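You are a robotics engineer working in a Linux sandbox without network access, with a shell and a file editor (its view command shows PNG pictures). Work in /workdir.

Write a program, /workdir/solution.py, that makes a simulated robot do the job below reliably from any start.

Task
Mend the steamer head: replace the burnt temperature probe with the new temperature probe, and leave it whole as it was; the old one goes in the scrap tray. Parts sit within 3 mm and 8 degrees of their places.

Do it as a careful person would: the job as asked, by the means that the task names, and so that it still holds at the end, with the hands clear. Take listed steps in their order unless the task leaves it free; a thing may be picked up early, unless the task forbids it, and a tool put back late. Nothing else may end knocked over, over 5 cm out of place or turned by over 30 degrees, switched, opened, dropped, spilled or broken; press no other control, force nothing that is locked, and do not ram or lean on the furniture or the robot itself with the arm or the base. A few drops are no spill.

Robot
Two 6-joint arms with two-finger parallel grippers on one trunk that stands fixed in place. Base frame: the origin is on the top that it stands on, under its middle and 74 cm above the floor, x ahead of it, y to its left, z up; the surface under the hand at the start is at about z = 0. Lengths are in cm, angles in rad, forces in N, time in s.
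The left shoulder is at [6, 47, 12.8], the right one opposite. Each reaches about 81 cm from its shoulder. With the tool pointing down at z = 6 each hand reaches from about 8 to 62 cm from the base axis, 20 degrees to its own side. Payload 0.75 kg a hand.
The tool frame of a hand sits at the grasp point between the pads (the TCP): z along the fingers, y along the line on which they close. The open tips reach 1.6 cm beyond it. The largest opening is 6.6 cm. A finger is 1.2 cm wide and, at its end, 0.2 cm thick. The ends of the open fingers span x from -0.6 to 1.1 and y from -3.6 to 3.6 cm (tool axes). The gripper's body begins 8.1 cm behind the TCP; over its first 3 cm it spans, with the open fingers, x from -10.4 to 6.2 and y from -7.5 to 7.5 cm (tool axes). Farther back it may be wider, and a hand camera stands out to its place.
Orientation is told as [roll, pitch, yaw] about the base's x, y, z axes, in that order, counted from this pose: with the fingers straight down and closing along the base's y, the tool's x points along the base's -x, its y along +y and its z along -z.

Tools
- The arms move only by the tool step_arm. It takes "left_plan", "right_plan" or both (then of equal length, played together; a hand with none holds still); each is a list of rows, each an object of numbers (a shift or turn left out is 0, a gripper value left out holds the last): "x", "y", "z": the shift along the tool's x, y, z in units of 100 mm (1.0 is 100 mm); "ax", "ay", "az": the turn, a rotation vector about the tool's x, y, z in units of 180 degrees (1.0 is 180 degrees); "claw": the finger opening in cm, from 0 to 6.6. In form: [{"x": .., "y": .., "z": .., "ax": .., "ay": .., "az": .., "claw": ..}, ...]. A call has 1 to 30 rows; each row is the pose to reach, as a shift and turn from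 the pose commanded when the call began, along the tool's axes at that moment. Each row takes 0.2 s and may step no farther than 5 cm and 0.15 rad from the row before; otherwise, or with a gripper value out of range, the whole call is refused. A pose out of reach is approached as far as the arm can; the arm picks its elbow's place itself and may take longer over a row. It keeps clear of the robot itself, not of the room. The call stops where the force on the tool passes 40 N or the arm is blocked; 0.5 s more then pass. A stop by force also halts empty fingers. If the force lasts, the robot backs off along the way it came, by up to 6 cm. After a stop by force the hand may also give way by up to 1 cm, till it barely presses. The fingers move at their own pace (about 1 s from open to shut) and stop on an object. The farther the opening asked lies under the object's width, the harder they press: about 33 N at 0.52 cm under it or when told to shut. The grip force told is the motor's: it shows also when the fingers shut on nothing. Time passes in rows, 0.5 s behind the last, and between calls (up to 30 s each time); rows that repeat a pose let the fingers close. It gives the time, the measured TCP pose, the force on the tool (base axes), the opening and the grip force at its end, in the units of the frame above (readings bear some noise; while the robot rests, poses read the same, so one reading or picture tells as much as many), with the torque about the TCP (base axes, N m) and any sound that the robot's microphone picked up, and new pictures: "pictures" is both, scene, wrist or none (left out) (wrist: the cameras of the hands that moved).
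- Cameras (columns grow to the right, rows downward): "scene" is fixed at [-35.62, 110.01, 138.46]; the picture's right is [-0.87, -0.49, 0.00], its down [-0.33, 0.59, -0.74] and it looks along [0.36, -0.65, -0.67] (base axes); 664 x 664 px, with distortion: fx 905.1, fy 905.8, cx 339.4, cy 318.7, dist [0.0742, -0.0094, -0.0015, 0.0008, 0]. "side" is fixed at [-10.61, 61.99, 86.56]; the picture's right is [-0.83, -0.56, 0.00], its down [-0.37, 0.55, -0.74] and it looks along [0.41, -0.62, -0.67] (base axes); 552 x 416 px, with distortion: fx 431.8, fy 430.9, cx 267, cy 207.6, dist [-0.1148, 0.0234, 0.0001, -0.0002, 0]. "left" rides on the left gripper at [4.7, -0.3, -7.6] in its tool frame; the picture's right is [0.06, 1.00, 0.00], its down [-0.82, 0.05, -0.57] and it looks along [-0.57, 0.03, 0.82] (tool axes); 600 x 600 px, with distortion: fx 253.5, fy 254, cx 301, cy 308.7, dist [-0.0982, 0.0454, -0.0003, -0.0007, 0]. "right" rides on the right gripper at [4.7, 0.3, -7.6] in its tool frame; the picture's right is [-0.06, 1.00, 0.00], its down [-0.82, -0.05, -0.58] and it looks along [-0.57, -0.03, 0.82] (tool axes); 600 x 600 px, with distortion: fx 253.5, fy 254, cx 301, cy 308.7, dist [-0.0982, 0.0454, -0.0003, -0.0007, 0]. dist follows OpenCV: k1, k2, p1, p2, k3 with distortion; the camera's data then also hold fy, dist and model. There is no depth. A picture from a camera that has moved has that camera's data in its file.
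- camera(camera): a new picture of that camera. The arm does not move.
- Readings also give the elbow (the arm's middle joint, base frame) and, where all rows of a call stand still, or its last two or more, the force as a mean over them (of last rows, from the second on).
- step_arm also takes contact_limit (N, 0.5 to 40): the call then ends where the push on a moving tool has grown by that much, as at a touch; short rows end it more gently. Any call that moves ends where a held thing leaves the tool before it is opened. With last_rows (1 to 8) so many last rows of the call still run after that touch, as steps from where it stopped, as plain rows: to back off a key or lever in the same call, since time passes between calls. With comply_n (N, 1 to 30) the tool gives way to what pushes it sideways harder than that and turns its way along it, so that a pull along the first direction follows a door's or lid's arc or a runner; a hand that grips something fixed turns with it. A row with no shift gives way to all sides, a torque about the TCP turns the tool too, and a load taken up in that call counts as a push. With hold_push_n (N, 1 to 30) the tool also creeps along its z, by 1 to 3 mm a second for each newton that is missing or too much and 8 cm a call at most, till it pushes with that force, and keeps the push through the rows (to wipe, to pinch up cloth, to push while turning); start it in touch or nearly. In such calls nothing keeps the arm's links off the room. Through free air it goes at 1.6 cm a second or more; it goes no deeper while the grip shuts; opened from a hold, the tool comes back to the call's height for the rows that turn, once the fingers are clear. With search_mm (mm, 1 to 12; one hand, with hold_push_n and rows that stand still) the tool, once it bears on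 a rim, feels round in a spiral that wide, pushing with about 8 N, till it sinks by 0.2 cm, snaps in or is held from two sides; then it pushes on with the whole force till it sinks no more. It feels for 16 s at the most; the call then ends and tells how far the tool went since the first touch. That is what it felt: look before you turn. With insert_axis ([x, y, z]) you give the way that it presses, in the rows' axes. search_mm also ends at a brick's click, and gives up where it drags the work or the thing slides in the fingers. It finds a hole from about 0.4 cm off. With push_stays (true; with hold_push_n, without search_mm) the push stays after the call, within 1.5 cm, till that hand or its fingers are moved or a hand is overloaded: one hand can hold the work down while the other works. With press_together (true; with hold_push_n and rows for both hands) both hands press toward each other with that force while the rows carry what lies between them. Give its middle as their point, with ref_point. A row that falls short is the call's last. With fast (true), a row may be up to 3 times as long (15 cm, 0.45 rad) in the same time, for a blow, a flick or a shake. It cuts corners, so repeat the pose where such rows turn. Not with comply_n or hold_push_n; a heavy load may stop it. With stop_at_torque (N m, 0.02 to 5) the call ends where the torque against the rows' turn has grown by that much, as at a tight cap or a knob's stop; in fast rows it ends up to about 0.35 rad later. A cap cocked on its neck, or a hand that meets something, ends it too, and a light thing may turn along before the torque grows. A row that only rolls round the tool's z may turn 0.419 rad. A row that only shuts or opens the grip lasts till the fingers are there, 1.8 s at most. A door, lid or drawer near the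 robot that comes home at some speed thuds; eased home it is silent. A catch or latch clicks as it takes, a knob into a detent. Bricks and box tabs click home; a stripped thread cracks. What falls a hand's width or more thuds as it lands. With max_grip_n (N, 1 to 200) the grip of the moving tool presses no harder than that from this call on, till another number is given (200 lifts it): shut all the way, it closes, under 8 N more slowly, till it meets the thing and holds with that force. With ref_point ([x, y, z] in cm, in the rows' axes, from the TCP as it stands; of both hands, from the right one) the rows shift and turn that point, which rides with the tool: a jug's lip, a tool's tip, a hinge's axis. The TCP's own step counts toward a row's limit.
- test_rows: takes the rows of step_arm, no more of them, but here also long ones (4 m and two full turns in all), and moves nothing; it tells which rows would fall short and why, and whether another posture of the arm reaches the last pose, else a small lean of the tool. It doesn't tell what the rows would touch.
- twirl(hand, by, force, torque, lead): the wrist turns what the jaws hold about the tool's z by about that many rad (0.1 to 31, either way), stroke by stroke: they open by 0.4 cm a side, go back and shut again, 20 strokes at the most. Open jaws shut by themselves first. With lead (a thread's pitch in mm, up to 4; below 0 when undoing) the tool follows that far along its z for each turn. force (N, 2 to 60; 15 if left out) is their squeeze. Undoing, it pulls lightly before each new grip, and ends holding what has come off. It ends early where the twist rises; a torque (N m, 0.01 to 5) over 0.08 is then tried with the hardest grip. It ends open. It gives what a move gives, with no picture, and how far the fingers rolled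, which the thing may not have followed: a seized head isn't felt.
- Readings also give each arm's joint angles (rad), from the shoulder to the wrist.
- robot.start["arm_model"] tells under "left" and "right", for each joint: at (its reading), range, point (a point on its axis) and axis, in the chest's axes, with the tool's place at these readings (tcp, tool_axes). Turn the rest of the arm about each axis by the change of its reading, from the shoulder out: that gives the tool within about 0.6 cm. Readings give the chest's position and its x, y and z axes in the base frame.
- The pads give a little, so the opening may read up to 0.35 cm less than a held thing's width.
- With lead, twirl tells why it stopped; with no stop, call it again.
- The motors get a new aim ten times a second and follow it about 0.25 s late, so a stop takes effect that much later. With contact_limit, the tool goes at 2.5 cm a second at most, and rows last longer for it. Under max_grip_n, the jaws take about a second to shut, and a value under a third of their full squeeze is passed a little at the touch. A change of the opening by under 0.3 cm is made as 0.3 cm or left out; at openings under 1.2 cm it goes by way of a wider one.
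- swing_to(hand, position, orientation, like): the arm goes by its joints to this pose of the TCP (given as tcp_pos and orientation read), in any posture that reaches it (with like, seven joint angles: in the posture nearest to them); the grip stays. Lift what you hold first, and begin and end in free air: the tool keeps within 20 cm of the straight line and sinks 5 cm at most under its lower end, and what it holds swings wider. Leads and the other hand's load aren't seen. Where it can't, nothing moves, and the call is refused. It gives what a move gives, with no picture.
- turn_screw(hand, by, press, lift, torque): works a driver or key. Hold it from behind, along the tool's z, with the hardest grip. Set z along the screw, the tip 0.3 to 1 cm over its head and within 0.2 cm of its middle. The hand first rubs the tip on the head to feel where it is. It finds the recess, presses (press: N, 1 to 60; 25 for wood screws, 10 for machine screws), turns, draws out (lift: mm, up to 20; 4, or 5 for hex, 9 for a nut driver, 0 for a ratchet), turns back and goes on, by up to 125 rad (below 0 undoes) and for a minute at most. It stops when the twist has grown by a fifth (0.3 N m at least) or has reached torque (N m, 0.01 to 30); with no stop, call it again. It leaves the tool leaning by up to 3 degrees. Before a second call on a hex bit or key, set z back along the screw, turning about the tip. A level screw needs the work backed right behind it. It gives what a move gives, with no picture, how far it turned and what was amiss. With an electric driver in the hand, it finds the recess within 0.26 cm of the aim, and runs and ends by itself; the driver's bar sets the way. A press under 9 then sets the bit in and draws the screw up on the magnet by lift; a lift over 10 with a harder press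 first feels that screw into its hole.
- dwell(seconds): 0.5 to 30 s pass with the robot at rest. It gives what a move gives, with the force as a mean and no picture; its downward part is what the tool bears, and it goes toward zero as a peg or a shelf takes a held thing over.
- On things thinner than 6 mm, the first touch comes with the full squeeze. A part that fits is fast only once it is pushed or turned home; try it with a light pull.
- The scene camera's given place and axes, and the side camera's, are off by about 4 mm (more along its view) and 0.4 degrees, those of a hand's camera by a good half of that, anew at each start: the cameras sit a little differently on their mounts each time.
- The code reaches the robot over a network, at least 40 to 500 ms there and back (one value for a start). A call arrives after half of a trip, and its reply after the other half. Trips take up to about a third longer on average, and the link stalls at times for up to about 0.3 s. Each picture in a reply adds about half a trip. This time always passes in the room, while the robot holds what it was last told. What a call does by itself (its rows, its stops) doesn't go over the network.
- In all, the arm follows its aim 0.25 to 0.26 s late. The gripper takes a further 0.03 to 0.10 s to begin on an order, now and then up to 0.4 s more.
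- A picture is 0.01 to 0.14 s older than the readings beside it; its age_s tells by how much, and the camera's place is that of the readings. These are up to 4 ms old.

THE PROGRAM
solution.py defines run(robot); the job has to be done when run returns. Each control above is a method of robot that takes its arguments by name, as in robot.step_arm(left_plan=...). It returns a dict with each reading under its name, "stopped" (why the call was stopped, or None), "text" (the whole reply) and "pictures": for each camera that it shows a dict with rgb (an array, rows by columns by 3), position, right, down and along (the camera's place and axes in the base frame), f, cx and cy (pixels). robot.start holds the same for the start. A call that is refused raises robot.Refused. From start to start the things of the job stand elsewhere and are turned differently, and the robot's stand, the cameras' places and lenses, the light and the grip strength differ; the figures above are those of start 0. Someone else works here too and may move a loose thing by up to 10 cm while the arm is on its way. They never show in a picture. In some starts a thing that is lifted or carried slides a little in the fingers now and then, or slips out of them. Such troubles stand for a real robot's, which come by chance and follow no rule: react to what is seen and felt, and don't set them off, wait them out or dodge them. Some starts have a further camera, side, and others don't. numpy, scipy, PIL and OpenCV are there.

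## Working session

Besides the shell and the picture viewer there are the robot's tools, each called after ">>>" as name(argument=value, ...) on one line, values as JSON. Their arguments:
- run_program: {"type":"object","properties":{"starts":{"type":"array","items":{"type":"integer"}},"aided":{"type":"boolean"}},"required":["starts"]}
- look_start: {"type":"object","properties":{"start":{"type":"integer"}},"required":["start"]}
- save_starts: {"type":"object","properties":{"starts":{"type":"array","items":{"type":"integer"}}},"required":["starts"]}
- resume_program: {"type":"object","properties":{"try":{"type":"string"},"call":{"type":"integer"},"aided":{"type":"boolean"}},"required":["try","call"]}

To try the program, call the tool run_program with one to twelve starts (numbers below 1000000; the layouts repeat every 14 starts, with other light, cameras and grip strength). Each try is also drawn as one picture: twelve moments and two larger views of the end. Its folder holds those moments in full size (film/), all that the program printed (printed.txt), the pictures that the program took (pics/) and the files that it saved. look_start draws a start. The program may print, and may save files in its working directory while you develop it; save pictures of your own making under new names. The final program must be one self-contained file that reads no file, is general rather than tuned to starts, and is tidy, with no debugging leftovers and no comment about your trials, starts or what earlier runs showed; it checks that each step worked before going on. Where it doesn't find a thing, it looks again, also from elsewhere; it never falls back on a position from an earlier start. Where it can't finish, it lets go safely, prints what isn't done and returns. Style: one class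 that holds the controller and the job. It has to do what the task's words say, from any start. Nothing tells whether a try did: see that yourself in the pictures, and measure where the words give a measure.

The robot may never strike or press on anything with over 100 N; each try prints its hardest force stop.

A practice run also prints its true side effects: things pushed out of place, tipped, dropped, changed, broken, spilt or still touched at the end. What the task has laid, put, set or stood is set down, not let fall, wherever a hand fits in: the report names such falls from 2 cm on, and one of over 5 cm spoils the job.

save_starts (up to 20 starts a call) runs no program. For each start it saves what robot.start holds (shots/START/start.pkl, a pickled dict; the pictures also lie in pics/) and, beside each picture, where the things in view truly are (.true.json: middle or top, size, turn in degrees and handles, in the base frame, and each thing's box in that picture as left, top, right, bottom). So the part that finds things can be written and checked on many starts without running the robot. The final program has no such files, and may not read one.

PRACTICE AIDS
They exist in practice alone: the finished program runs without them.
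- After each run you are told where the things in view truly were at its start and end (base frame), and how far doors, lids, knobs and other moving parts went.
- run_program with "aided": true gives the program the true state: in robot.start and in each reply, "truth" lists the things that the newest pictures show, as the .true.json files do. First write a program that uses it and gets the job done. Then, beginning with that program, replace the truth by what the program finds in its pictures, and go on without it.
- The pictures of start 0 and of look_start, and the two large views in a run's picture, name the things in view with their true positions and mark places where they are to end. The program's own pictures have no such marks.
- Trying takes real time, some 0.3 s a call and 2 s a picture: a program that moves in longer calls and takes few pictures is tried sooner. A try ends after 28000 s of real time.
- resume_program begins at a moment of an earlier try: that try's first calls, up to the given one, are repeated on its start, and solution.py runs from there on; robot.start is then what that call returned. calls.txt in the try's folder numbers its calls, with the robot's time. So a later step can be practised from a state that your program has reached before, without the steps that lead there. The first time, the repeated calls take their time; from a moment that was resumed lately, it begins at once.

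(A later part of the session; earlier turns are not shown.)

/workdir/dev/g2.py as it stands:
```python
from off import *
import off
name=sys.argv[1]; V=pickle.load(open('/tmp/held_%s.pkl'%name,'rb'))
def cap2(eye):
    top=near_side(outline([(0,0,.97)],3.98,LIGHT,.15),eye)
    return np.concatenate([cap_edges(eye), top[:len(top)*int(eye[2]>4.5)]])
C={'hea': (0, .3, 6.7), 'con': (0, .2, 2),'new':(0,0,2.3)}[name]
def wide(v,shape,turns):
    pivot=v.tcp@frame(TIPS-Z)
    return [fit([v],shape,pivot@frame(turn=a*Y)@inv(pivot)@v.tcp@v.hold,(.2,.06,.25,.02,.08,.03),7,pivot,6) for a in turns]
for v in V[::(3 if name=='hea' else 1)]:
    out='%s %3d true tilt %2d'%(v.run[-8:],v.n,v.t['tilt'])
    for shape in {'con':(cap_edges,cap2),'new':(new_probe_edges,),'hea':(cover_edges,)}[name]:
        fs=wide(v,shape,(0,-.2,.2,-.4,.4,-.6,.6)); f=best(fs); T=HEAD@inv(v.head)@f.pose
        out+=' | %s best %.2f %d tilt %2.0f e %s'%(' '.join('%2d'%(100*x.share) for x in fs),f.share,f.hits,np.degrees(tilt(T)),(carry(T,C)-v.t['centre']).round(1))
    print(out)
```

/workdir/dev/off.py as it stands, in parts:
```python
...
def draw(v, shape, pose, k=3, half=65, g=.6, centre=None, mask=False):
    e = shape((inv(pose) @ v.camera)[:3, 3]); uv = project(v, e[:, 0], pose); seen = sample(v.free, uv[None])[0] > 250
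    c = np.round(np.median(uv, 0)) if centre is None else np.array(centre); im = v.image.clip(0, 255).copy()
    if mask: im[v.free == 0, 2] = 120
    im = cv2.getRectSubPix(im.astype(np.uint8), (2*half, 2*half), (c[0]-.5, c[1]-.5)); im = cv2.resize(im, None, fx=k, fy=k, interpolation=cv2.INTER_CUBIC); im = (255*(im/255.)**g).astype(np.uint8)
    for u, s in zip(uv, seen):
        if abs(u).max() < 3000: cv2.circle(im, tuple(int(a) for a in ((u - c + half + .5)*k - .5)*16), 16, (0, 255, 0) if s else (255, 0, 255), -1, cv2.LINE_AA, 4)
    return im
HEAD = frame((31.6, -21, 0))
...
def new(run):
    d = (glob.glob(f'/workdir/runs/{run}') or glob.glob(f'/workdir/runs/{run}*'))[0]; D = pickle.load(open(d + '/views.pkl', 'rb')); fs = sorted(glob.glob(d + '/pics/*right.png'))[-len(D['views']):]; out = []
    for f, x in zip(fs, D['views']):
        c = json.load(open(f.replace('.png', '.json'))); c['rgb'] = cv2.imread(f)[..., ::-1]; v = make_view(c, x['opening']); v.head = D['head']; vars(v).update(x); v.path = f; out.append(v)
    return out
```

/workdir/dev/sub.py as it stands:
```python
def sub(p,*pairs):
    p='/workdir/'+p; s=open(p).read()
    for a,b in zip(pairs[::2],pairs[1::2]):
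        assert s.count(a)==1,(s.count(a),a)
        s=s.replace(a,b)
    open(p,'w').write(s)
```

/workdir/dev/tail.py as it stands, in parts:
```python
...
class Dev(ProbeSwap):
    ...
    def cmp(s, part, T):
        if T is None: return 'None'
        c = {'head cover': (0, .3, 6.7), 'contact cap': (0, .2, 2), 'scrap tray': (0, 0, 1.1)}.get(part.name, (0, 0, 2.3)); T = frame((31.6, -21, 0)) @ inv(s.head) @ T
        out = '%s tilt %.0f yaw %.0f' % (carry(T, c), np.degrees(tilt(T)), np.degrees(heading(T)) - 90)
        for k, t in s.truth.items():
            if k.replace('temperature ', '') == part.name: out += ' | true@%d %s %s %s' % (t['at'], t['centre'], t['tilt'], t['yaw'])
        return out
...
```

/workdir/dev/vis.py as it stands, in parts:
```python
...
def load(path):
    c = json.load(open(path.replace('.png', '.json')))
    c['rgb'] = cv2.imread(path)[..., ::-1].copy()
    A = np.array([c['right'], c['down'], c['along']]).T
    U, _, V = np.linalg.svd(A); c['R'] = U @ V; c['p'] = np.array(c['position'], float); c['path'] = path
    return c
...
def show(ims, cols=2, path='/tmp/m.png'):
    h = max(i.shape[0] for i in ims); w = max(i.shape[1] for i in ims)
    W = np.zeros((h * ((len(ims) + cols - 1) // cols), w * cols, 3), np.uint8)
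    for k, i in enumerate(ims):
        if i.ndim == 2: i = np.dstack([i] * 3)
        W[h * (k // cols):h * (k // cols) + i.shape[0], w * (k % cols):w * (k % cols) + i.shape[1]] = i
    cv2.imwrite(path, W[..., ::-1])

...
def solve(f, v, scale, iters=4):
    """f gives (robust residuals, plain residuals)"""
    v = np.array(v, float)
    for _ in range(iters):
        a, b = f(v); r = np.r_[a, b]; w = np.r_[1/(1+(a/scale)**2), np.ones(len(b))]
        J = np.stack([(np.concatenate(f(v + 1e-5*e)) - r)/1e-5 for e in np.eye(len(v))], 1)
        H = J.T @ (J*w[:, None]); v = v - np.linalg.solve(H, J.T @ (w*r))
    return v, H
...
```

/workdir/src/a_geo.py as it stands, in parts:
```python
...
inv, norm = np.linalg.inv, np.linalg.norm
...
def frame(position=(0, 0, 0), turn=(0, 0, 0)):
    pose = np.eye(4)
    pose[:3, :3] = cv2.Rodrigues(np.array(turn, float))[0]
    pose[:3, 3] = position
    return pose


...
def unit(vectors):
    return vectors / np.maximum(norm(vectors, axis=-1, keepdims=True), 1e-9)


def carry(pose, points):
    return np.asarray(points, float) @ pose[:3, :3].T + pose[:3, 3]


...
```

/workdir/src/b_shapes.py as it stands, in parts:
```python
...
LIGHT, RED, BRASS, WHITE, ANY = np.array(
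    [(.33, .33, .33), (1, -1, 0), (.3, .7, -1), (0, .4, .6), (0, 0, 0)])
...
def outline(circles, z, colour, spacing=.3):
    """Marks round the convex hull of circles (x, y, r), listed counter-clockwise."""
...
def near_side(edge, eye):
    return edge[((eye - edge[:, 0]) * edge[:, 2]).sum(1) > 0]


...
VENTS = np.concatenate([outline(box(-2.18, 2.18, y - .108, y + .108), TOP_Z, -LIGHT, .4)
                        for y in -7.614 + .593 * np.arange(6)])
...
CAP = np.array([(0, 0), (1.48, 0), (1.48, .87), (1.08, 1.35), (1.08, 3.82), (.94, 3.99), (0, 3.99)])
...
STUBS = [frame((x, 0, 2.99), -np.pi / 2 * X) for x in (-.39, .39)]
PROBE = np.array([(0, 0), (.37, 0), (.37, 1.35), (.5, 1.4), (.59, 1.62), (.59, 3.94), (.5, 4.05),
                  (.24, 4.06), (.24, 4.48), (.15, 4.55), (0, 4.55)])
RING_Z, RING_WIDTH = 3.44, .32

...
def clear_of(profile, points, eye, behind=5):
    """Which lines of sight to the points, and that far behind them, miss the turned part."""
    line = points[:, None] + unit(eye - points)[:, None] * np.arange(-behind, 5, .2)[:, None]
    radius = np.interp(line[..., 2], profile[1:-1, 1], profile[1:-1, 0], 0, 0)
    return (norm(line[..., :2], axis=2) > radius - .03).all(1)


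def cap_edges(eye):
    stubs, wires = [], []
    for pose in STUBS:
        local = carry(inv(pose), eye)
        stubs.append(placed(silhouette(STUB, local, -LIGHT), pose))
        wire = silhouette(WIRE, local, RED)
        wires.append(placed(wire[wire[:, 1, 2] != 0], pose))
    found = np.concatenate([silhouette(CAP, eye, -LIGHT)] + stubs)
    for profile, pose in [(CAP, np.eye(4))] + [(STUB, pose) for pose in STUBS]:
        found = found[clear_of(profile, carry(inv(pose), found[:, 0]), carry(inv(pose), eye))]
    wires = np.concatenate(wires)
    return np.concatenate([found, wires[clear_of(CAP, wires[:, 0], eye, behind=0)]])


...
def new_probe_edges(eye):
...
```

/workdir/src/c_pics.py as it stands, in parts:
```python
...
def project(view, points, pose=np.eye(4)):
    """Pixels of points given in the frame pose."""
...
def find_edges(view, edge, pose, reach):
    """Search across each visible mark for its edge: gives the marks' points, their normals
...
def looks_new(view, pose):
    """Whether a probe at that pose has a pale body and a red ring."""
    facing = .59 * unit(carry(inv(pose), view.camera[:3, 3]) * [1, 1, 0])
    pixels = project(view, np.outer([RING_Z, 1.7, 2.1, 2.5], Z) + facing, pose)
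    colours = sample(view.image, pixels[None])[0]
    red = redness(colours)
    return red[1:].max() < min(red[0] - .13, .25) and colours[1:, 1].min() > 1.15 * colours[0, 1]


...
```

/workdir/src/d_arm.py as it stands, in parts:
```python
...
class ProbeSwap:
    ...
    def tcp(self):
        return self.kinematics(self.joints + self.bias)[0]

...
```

```bash
cd /workdir/dev && python3 - <<'E'
from sub import sub
sub('src/b_shapes.py','''RING_Z, RING_WIDTH''','''CAP_TOP = outline([(0, 0, 1.08)], 3.82, ANY, .15)
RING_Z, RING_WIDTH''','''    return np.concatenate([found, wires[clear_of(CAP, wires[:, 0], eye, behind=0)]])''','''    top = near_side(CAP_TOP, eye) if eye[2] > 4.5 else CAP_TOP[:0]
    return np.concatenate([found, top, wires[clear_of(CAP, wires[:, 0], eye, behind=0)]])''')
E
python3 g2.py new & python3 g2.py hea > /tmp/hea.txt; wait; cat /tmp/hea.txt
```

```text
2_start4 163 true tilt  1 | 44 39 43 37 48 41 51 best 0.51 32 tilt 36 e [ 0.3 -0.5 -0.1]
3_start0 176 true tilt  0 | 59 54 55 51 50 76 39 best 0.60 27 tilt  3 e [ 0.   0.2 -0.1]
3_start2 136 true tilt  1 | 75 82 76 56 41 89 45 best 0.90 29 tilt 43 e [-0.1  1.1  0.2]
3_start3 155 true tilt  1 | 65 47 63 45 43 79 41 best 0.64 38 tilt  4 e [-0.1  0.3 -0.2]
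3_start5 140 true tilt  0 | 76 68 76 67 44 89 45 best 0.76 33 tilt  2 e [ 0.   0.4 -0.3]
3_start6 146 true tilt  1 | 66 62 67 64 46 79 44 best 0.68 33 tilt  2 e [ 0.   0.3 -0.2]
3_start7 140 true tilt  1 | 69 63 72 47 48 90 48 best 0.90 28 tilt 43 e [-0.1  1.   0.3]
_start10 116 true tilt  0 | 69 67 71 55 47 46 49 best 0.71 36 tilt  2 e [-0.   0.3 -0.2]
_start11 129 true tilt  1 | 75 74 48 57 49 88 46 best 0.76 40 tilt  1 e [-0.   0.2 -0.1]
_start12 140 true tilt  0 | 74 69 52 62 48 94 48 best 0.75 28 tilt  2 e [ 0.   0.3 -0.3]
_start13 138 true tilt  1 | 65 51 49 47 46 70 45 best 0.66 28 tilt  1 e [ 0.   0.4 -0.2]
_start14 124 true tilt  0 | 70 71 51 53 48 82 45 best 0.71 39 tilt  1 e [ 0.   0.2 -0. ]
_start15 118 true tilt  1 | 70 62 47 55 45 79 49 best 0.71 31 tilt  3 e [ 0.   0.3 -0.2]
_start16 122 true tilt  0 | 56 56 56 62 40 80 44 best 0.57 32 tilt  1 e [-0.   0.3 -0.1]
_start17 124 true tilt  1 | 68 61 70 61 45 54 44 best 0.71 32 tilt  2 e [-0.   0.4 -0.3]
4_start8 123 true tilt  1 | 64 56 70 55 51 67 54 best 0.70 29 tilt  3 e [ 0.1  0.4 -0.2]
4_start9 120 true tilt  1 | 69 67 71 50 47 63 47 best 0.71 29 tilt  3 e [ 0.   0.3 -0.3]
2_start4 241 true tilt  1 | 90 24 90 19 25 16 21 best 0.90 153 tilt  1 e [-0.  0. -0.]
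3_start2 239 true tilt  2 | 90 65 90 16 90 14 19 best 0.90 155 tilt  2 e [-0.   0.1 -0.1]
3_start2 326 true tilt  2 | 90 65 90 17 29 13 18 best 0.91 155 tilt  2 e [-0.   0.1 -0.1]
3_start3 257 true tilt  2 | 89 56 89 18 25 15 24 best 0.89 162 tilt  2 e [-0.   0.1 -0.1]
3_start3 341 true tilt  2 | 88 57 88 17 24 17 21 best 0.89 159 tilt  2 e [-0.   0.1 -0.1]
3_start5 245 true tilt  2 | 90 21 90 15 22 14 15 best 0.91 134 tilt  2 e [ 0.   0.1 -0. ]
3_start5 337 true tilt  2 | 91 19 91 15 21 12 15 best 0.92 135 tilt  2 e [-0.   0.1 -0.1]
3_start6 252 true tilt  2 | 63 53 85 18 26 17 24 best 0.85 159 tilt  2 e [-0.   0.1 -0.1]
3_start6 341 true tilt  2 | 64 64 85 19 22 17 24 best 0.85 159 tilt  2 e [-0.   0.2 -0.2]
3_start6 408 true tilt  2 | 85 53 85 18 23 18 21 best 0.85 159 tilt  2 e [-0.   0.1 -0.1]
3_start7 279 true tilt  2 | 90 63 90 13 90 12 16 best 0.90 147 tilt  2 e [-0.1  0.1 -0.2]
3_start7 375 true tilt  2 | 91 65 91 16 91 12 19 best 0.92 147 tilt  2 e [-0.1  0.1 -0.1]
_start12 212 true tilt  0 | 90 23 90 18 90 15 21 best 0.91 172 tilt  0 e [-0.   0.1 -0.1]
_start16 196 true tilt  1 | 89 67 89 21 27 17 26 best 0.89 174 tilt  1 e [-0.   0.  -0.1]
4_start9 197 true tilt  0 | 92 68 92 18 27 15 17 best 0.93 178 tilt  0 e [-0.1  0.1 -0.1]
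```

```bash
cd /workdir/dev && cat > g5.py <<'E'
from off import *
V=pickle.load(open('/tmp/held_new.pkl','rb')); ims=[]
for v in [V[i] for i in (2,4,8,14)]:
    T=v.head@inv(HEAD)@frame(v.t['centre'])@frame((0,0,-2.35)); print(v.t, carry(inv(v.tcp),carry(T,(0,0,2.8))), carry(v.hold,(0,0,2.8)))
    ims.append(draw(v,lambda e:new_probe_edges(e)[::2],T,k=2.2,half=56,centre=(305,262),g=.7))
    ims.append(draw(v,lambda e:new_probe_edges(e)[::2],v.tcp@v.hold,k=2.2,half=56,centre=(305,262),g=.7))
show(ims[::2]+ims[1::2],4)
E
python3 g5.py
```

```text
{'name': 'new temperature probe', 'centre': [31.6, -21.1, 7.0], 'size': [1.2, 1.2, 4.7], 'yaw': -83.0, 'tilt': 1, 'foot_top_z': [4.7, 9.4]} [ 0.61 -0.03  1.23] [ 0.45 -0.03  1.31]
{'name': 'new temperature probe', 'centre': [31.5, -21.1, 7.0], 'size': [1.2, 1.2, 4.7], 'yaw': 158.0, 'tilt': 0, 'foot_top_z': [4.7, 9.4]} [0.63 0.03 1.07] [0.38 0.03 1.26]
{'name': 'new temperature probe', 'centre': [31.7, -21.2, 7.0], 'size': [1.2, 1.2, 4.7], 'yaw': -112.0, 'tilt': 1, 'foot_top_z': [4.6, 9.3]} [ 0.7  -0.05  1.01] [0.51 0.02 1.26]
{'name': 'new temperature probe', 'centre': [31.6, -21.2, 6.8], 'size': [1.2, 1.2, 4.7], 'yaw': -74.0, 'tilt': 1, 'foot_top_z': [4.5, 9.2]} [ 0.55 -0.05  1.21] [ 0.3  -0.04  1.34]
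```

View /tmp/m.png

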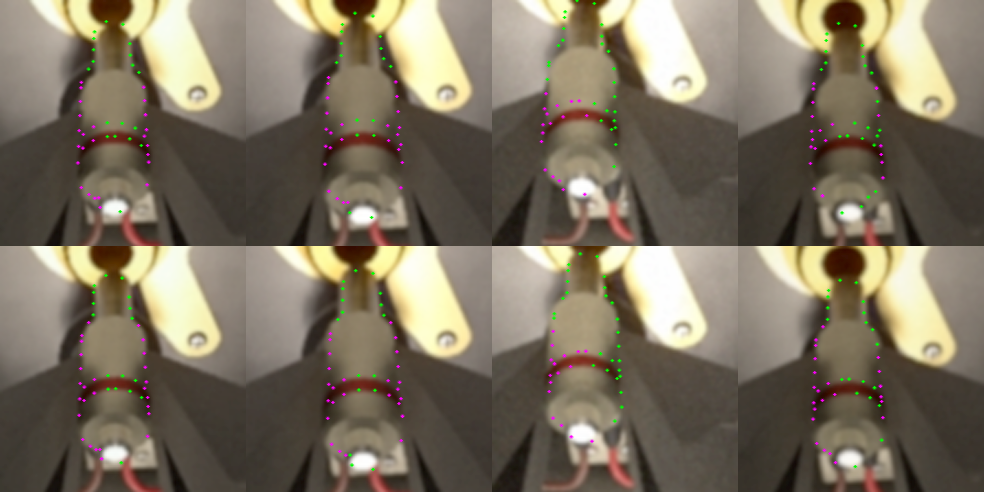

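```bash
cd /workdir/dev && cat > g6.py <<'E'
from off import *
import off
V=[]
for v in pickle.load(open('/tmp/held_new.pkl','rb')):
    v.T=v.head@inv(HEAD)@frame(v.t['centre'])@frame((0,0,-2.35)); v.free[215:335,275:335]=255; V.append(v)
nh=len(V)
for d in sorted(glob.glob('/workdir/runs/014_*'))[:8]:
    W=[v for v in new(os.path.basename(d)) if not v.held and v.head is not None]
    k=0
    for v in W:
        t=[t for t in v.truth or [] if t['name'].startswith('new') and norm(np.array(t['centre'])-(31.6,-21,3.8))<.15]
        if t and k<2: k+=1; v.T=v.head@inv(HEAD)@frame(t[0]['centre'])@frame((0,0,-2.35)); V.append(v)
print(nh,len(V))
def setp(p):
    z0,rt,z1,z2,rb,z3,rn,z4,rz,rw=p
    off.PROBE=np.array([(0,z0),(rt,z0),(rt,z1),(rb-.09,z1+.05),(rb,z2),(rb,z3),(rb-.09,z3+.11),(rn,z3+.12),(rn,z4-.07),(rn-.09,z4),(0,z4)]); off.RING_Z=rz; off.RING_WIDTH=rw
p=np.array([0,.37,1.35,1.62,.59,3.94,.24,4.55,3.44,.32]); p0=p.copy(); sh=np.zeros((len(V),3))
for it in range(8):
    setp(p); A=[];B=[]
    for i,v in enumerate(V):
        T=frame(sh[i])@v.T; eye=(inv(T)@v.camera)[:3,3]; e=new_probe_edges(eye)
        if i>=nh: e=e[e[:,0,2]>2.3]
        pts,nr,px,real=find_edges(v,e,T,max(6-it,3)); r=((project(v,pts,T)-px)*nr).sum(1)
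        rad=np.hypot(*pts[:,:2].T); z=pts[:,2]; out=unit(pts*[1,1,0]); isring=abs(rad-.6)<1e-4
        D=np.zeros((len(pts),10,3)); z0,rt,z1,z2,rb,z3,rn,z4,rz,rw=p
        tip=(abs(rad-rt)<1e-4)&(z<z1+.01); nub=(z>z3+.115)&(rad<rn+.01); body=~tip&~nub&~isring
        D[tip,1]=out[tip]; D[tip&(z<z0+.01),0]=Z; D[body,4]=out[body]; D[nub,6]=out[nub]; D[nub&(z>z4-.08),7]=Z
        D[body&(z<z1+.06),2]=Z; D[body&(z>z1+.06)&(z<z2+.01),3]=Z; D[body&(z>z3-.01),5]=Z; D[isring,8]=Z; D[isring,9]=np.outer(np.sign(z[isring]-rz)/2,Z)
        J=np.zeros((len(pts),10+3*len(V)))
        for k in range(10): J[:,k]=((project(v,pts+1e-3*D[:,k],T)-project(v,pts,T))*nr).sum(1)*1e3
        for k in range(3): J[:,10+3*i+k]=((project(v,pts,frame(1e-3*np.eye(3)[k])@T)-project(v,pts,T))*nr).sum(1)*1e3
        w=np.sqrt(real/(1+(r/1.2)**2))*.5; A.append(J*w[:,None]); B.append(r*w)
    A=np.vstack(A);B=np.concatenate(B); pr=np.r_[np.full(10,1/.15),np.full(3*len(V),1/.05)]; x=np.r_[p-p0,sh.ravel()]
    d=-np.linalg.solve(A.T@A+np.diag(pr**2),A.T@B+pr**2*x); p=p+d[:10]; sh+=d[10:].reshape(-1,3)
print(p.round(3).tolist(), sh[:nh].mean(0), sh[nh:].mean(0), sh.std(0)); setp(p)
show([draw(V[i],lambda e:new_probe_edges(e)[::2],frame(sh[i])@V[i].T,k=2.2,half=56 if i<nh else 28,g=.7) if i<nh else draw(V[i],lambda e:new_probe_edges(e)[::2],frame(sh[i])@V[i].T,k=4.4,half=28,g=.7) for i in (2,4,8,14,nh,nh+1,nh+4,nh+7)],4)
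E
python3 g6.py
```

```text
17 33
[0.157, 0.37, 1.597, 1.873, 0.58, 4.126, 0.17, 4.678, 3.653, 0.292] [-0.01  0.01  0.01] [ 0.01 -0.01  0.  ] [0.03 0.02 0.02]
```

View /tmp/m.png

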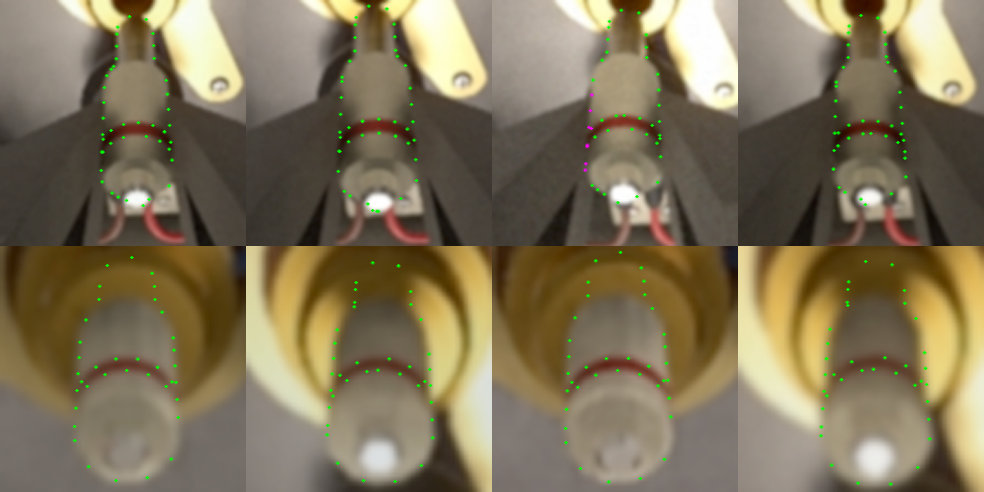

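```bash
cd /workdir/dev && python3 - <<'E'
from sub import sub
sub('src/b_shapes.py','''PROBE = np.array([(0, 0), (.37, 0), (.37, 1.35), (.5, 1.4), (.59, 1.62), (.59, 3.94), (.5, 4.05),
                  (.24, 4.06), (.24, 4.48), (.15, 4.55), (0, 4.55)])''','''PROBE = np.array([(0, 0), (.22, 0), (.37, .18), (.37, 1.6), (.49, 1.65), (.58, 1.87), (.58, 4.13),
                  (.49, 4.24), (.2, 4.25), (.2, 4.61), (.1, 4.69), (0, 4.69)])''','3.44, .32','3.65, .29')
sub('src/c_pics.py','[RING_Z, 1.7, 2.1, 2.5]','[RING_Z, 2, 2.35, 2.7]')
E
sed -i "s/(0, 0, 2.3))/(0, 0, 2.35))/" tail.py; sed -i "s/'new':(0,0,2.3)/'new':(0,0,2.35)/" g2.py; python3 g2.py new
```

```text
2_start4 163 true tilt  1 | 45 38 46 35 46 39 46 best 0.46 29 tilt 28 e [ 0.3 -0.3 -0.4]
3_start0 176 true tilt  0 | 72 51 55 48 43 68 33 best 0.73 34 tilt  1 e [ 0.   0.1 -0.1]
3_start2 136 true tilt  1 | 93 92 93 64 46 85 44 best 0.93 35 tilt  0 e [-0.   0.1 -0.1]
3_start3 155 true tilt  1 | 77 42 76 44 50 75 48 best 0.78 43 tilt  2 e [-0.1  0.1 -0.1]
3_start5 140 true tilt  0 | 87 58 79 57 45 85 44 best 0.87 34 tilt  0 e [ 0.   0.1 -0.1]
3_start6 146 true tilt  1 | 72 70 72 61 48 84 43 best 0.72 34 tilt  0 e [-0.   0.2 -0.2]
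3_start7 140 true tilt  1 | 88 59 88 42 52 61 50 best 0.88 37 tilt  1 e [-0.   0.1 -0.1]
_start10 116 true tilt  0 | 77 44 75 51 47 77 41 best 0.77 36 tilt  1 e [-0.   0.1 -0.1]
_start11 129 true tilt  1 | 73 55 72 55 50 78 46 best 0.73 40 tilt  1 e [-0.1  0.1 -0.2]
_start12 140 true tilt  0 | 81 83 79 59 54 92 43 best 0.83 30 tilt  0 e [ 0.   0.1 -0.2]
_start13 138 true tilt  1 | 80 48 76 49 51 77 41 best 0.81 31 tilt  1 e [-0.   0.2 -0.1]
_start14 124 true tilt  0 | 76 52 48 50 47 76 41 best 0.76 42 tilt  1 e [ 0.   0.1 -0.1]
_start15 118 true tilt  1 | 84 71 60 52 59 68 49 best 0.84 34 tilt  2 e [ 0.   0.2 -0.1]
_start16 122 true tilt  0 | 69 49 67 55 38 73 37 best 0.69 37 tilt  0 e [-0.   0.2 -0.1]
_start17 124 true tilt  1 | 81 55 54 50 55 57 45 best 0.81 32 tilt  0 e [-0.1  0.2 -0.1]
4_start8 123 true tilt  1 | 84 71 84 40 54 69 47 best 0.84 34 tilt  1 e [ 0.   0.1 -0.1]
4_start9 120 true tilt  1 | 84 55 84 46 51 59 49 best 0.85 33 tilt  2 e [ 0.   0.1 -0.2]
```

```bash
cd /workdir/dev && cat > g7.py <<'E'
from off import *
v=pickle.load(open('/tmp/held_new.pkl','rb'))[0]
T=v.head@inv(HEAD)@frame(v.t['centre'])@frame((0,0,-2.35)); print(carry(inv(v.tcp),carry(T,(0,0,2.8))), carry(v.hold,(0,0,2.8)))
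ims=[draw(v,lambda e:new_probe_edges(e)[::2],P,k=2.2,half=70,centre=(305,262),g=.7) for P in (T,v.tcp@v.hold)]
W=new('012_start4'); w=[x for x in W if x.n<v.n][-1]; ims.append(draw(w,lambda e:VENTS[:1],frame((0,0,-99)),k=2.2,half=70,centre=(305,262),g=.7))
show(ims,3)
E
python3 g7.py; grep -B6 "taken new" ../runs/012_start4/log.txt | cut -c1-160 | tail -4;  grep "taken new" -A2 ../runs/012_start4/log.txt | cut -c1-160
```

```text
[0.45 0.03 0.88] [ 0.21 -0.31  1.19]
130 confirm new probe NO [0.13, 0.27] [ 26.14 -37.82   2.32] tilt 86 yaw -167 | true@130 [41.2, 6.6, 2.4] 0 -79.0
136 confirm new probe NO [0.3, 0.31] [ 34.5  -45.54   0.58] tilt 87 yaw -70 | true@136 [41.2, 6.6, 2.4] 0 -79.0
142 confirm new probe ok [0.78, 0.7] [41.02  6.83  1.97] tilt 1 yaw -88 | true@142 [41.2, 6.6, 2.4] 0 -79.0
154 taken new probe 1.06 slant 0.45 yaw 1.05 [40.98  6.94  2.  ] tilt 1 yaw -118 | true@154 [41.0, 6.7, 2.4] 0 -81.0
154 taken new probe 1.06 slant 0.45 yaw 1.05 [40.98  6.94  2.  ] tilt 1 yaw -118 | true@154 [41.0, 6.7, 2.4] 0 -81.0
163 fix jump [-0.09  0.22  0.01] [ 0.3 -0.2  0.1] bias [ 0.1  0.5  0.2 -2.  -2.6  1. ]
163 hold 0.46 25 change [0.09 0.29 0.  ] [-3.1  0.9  3.1] [ 31.43 -20.89   6.74] tilt 4 yaw -92 | true@163 [31.2, -21.2, 7.0] 1 -52.0
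```

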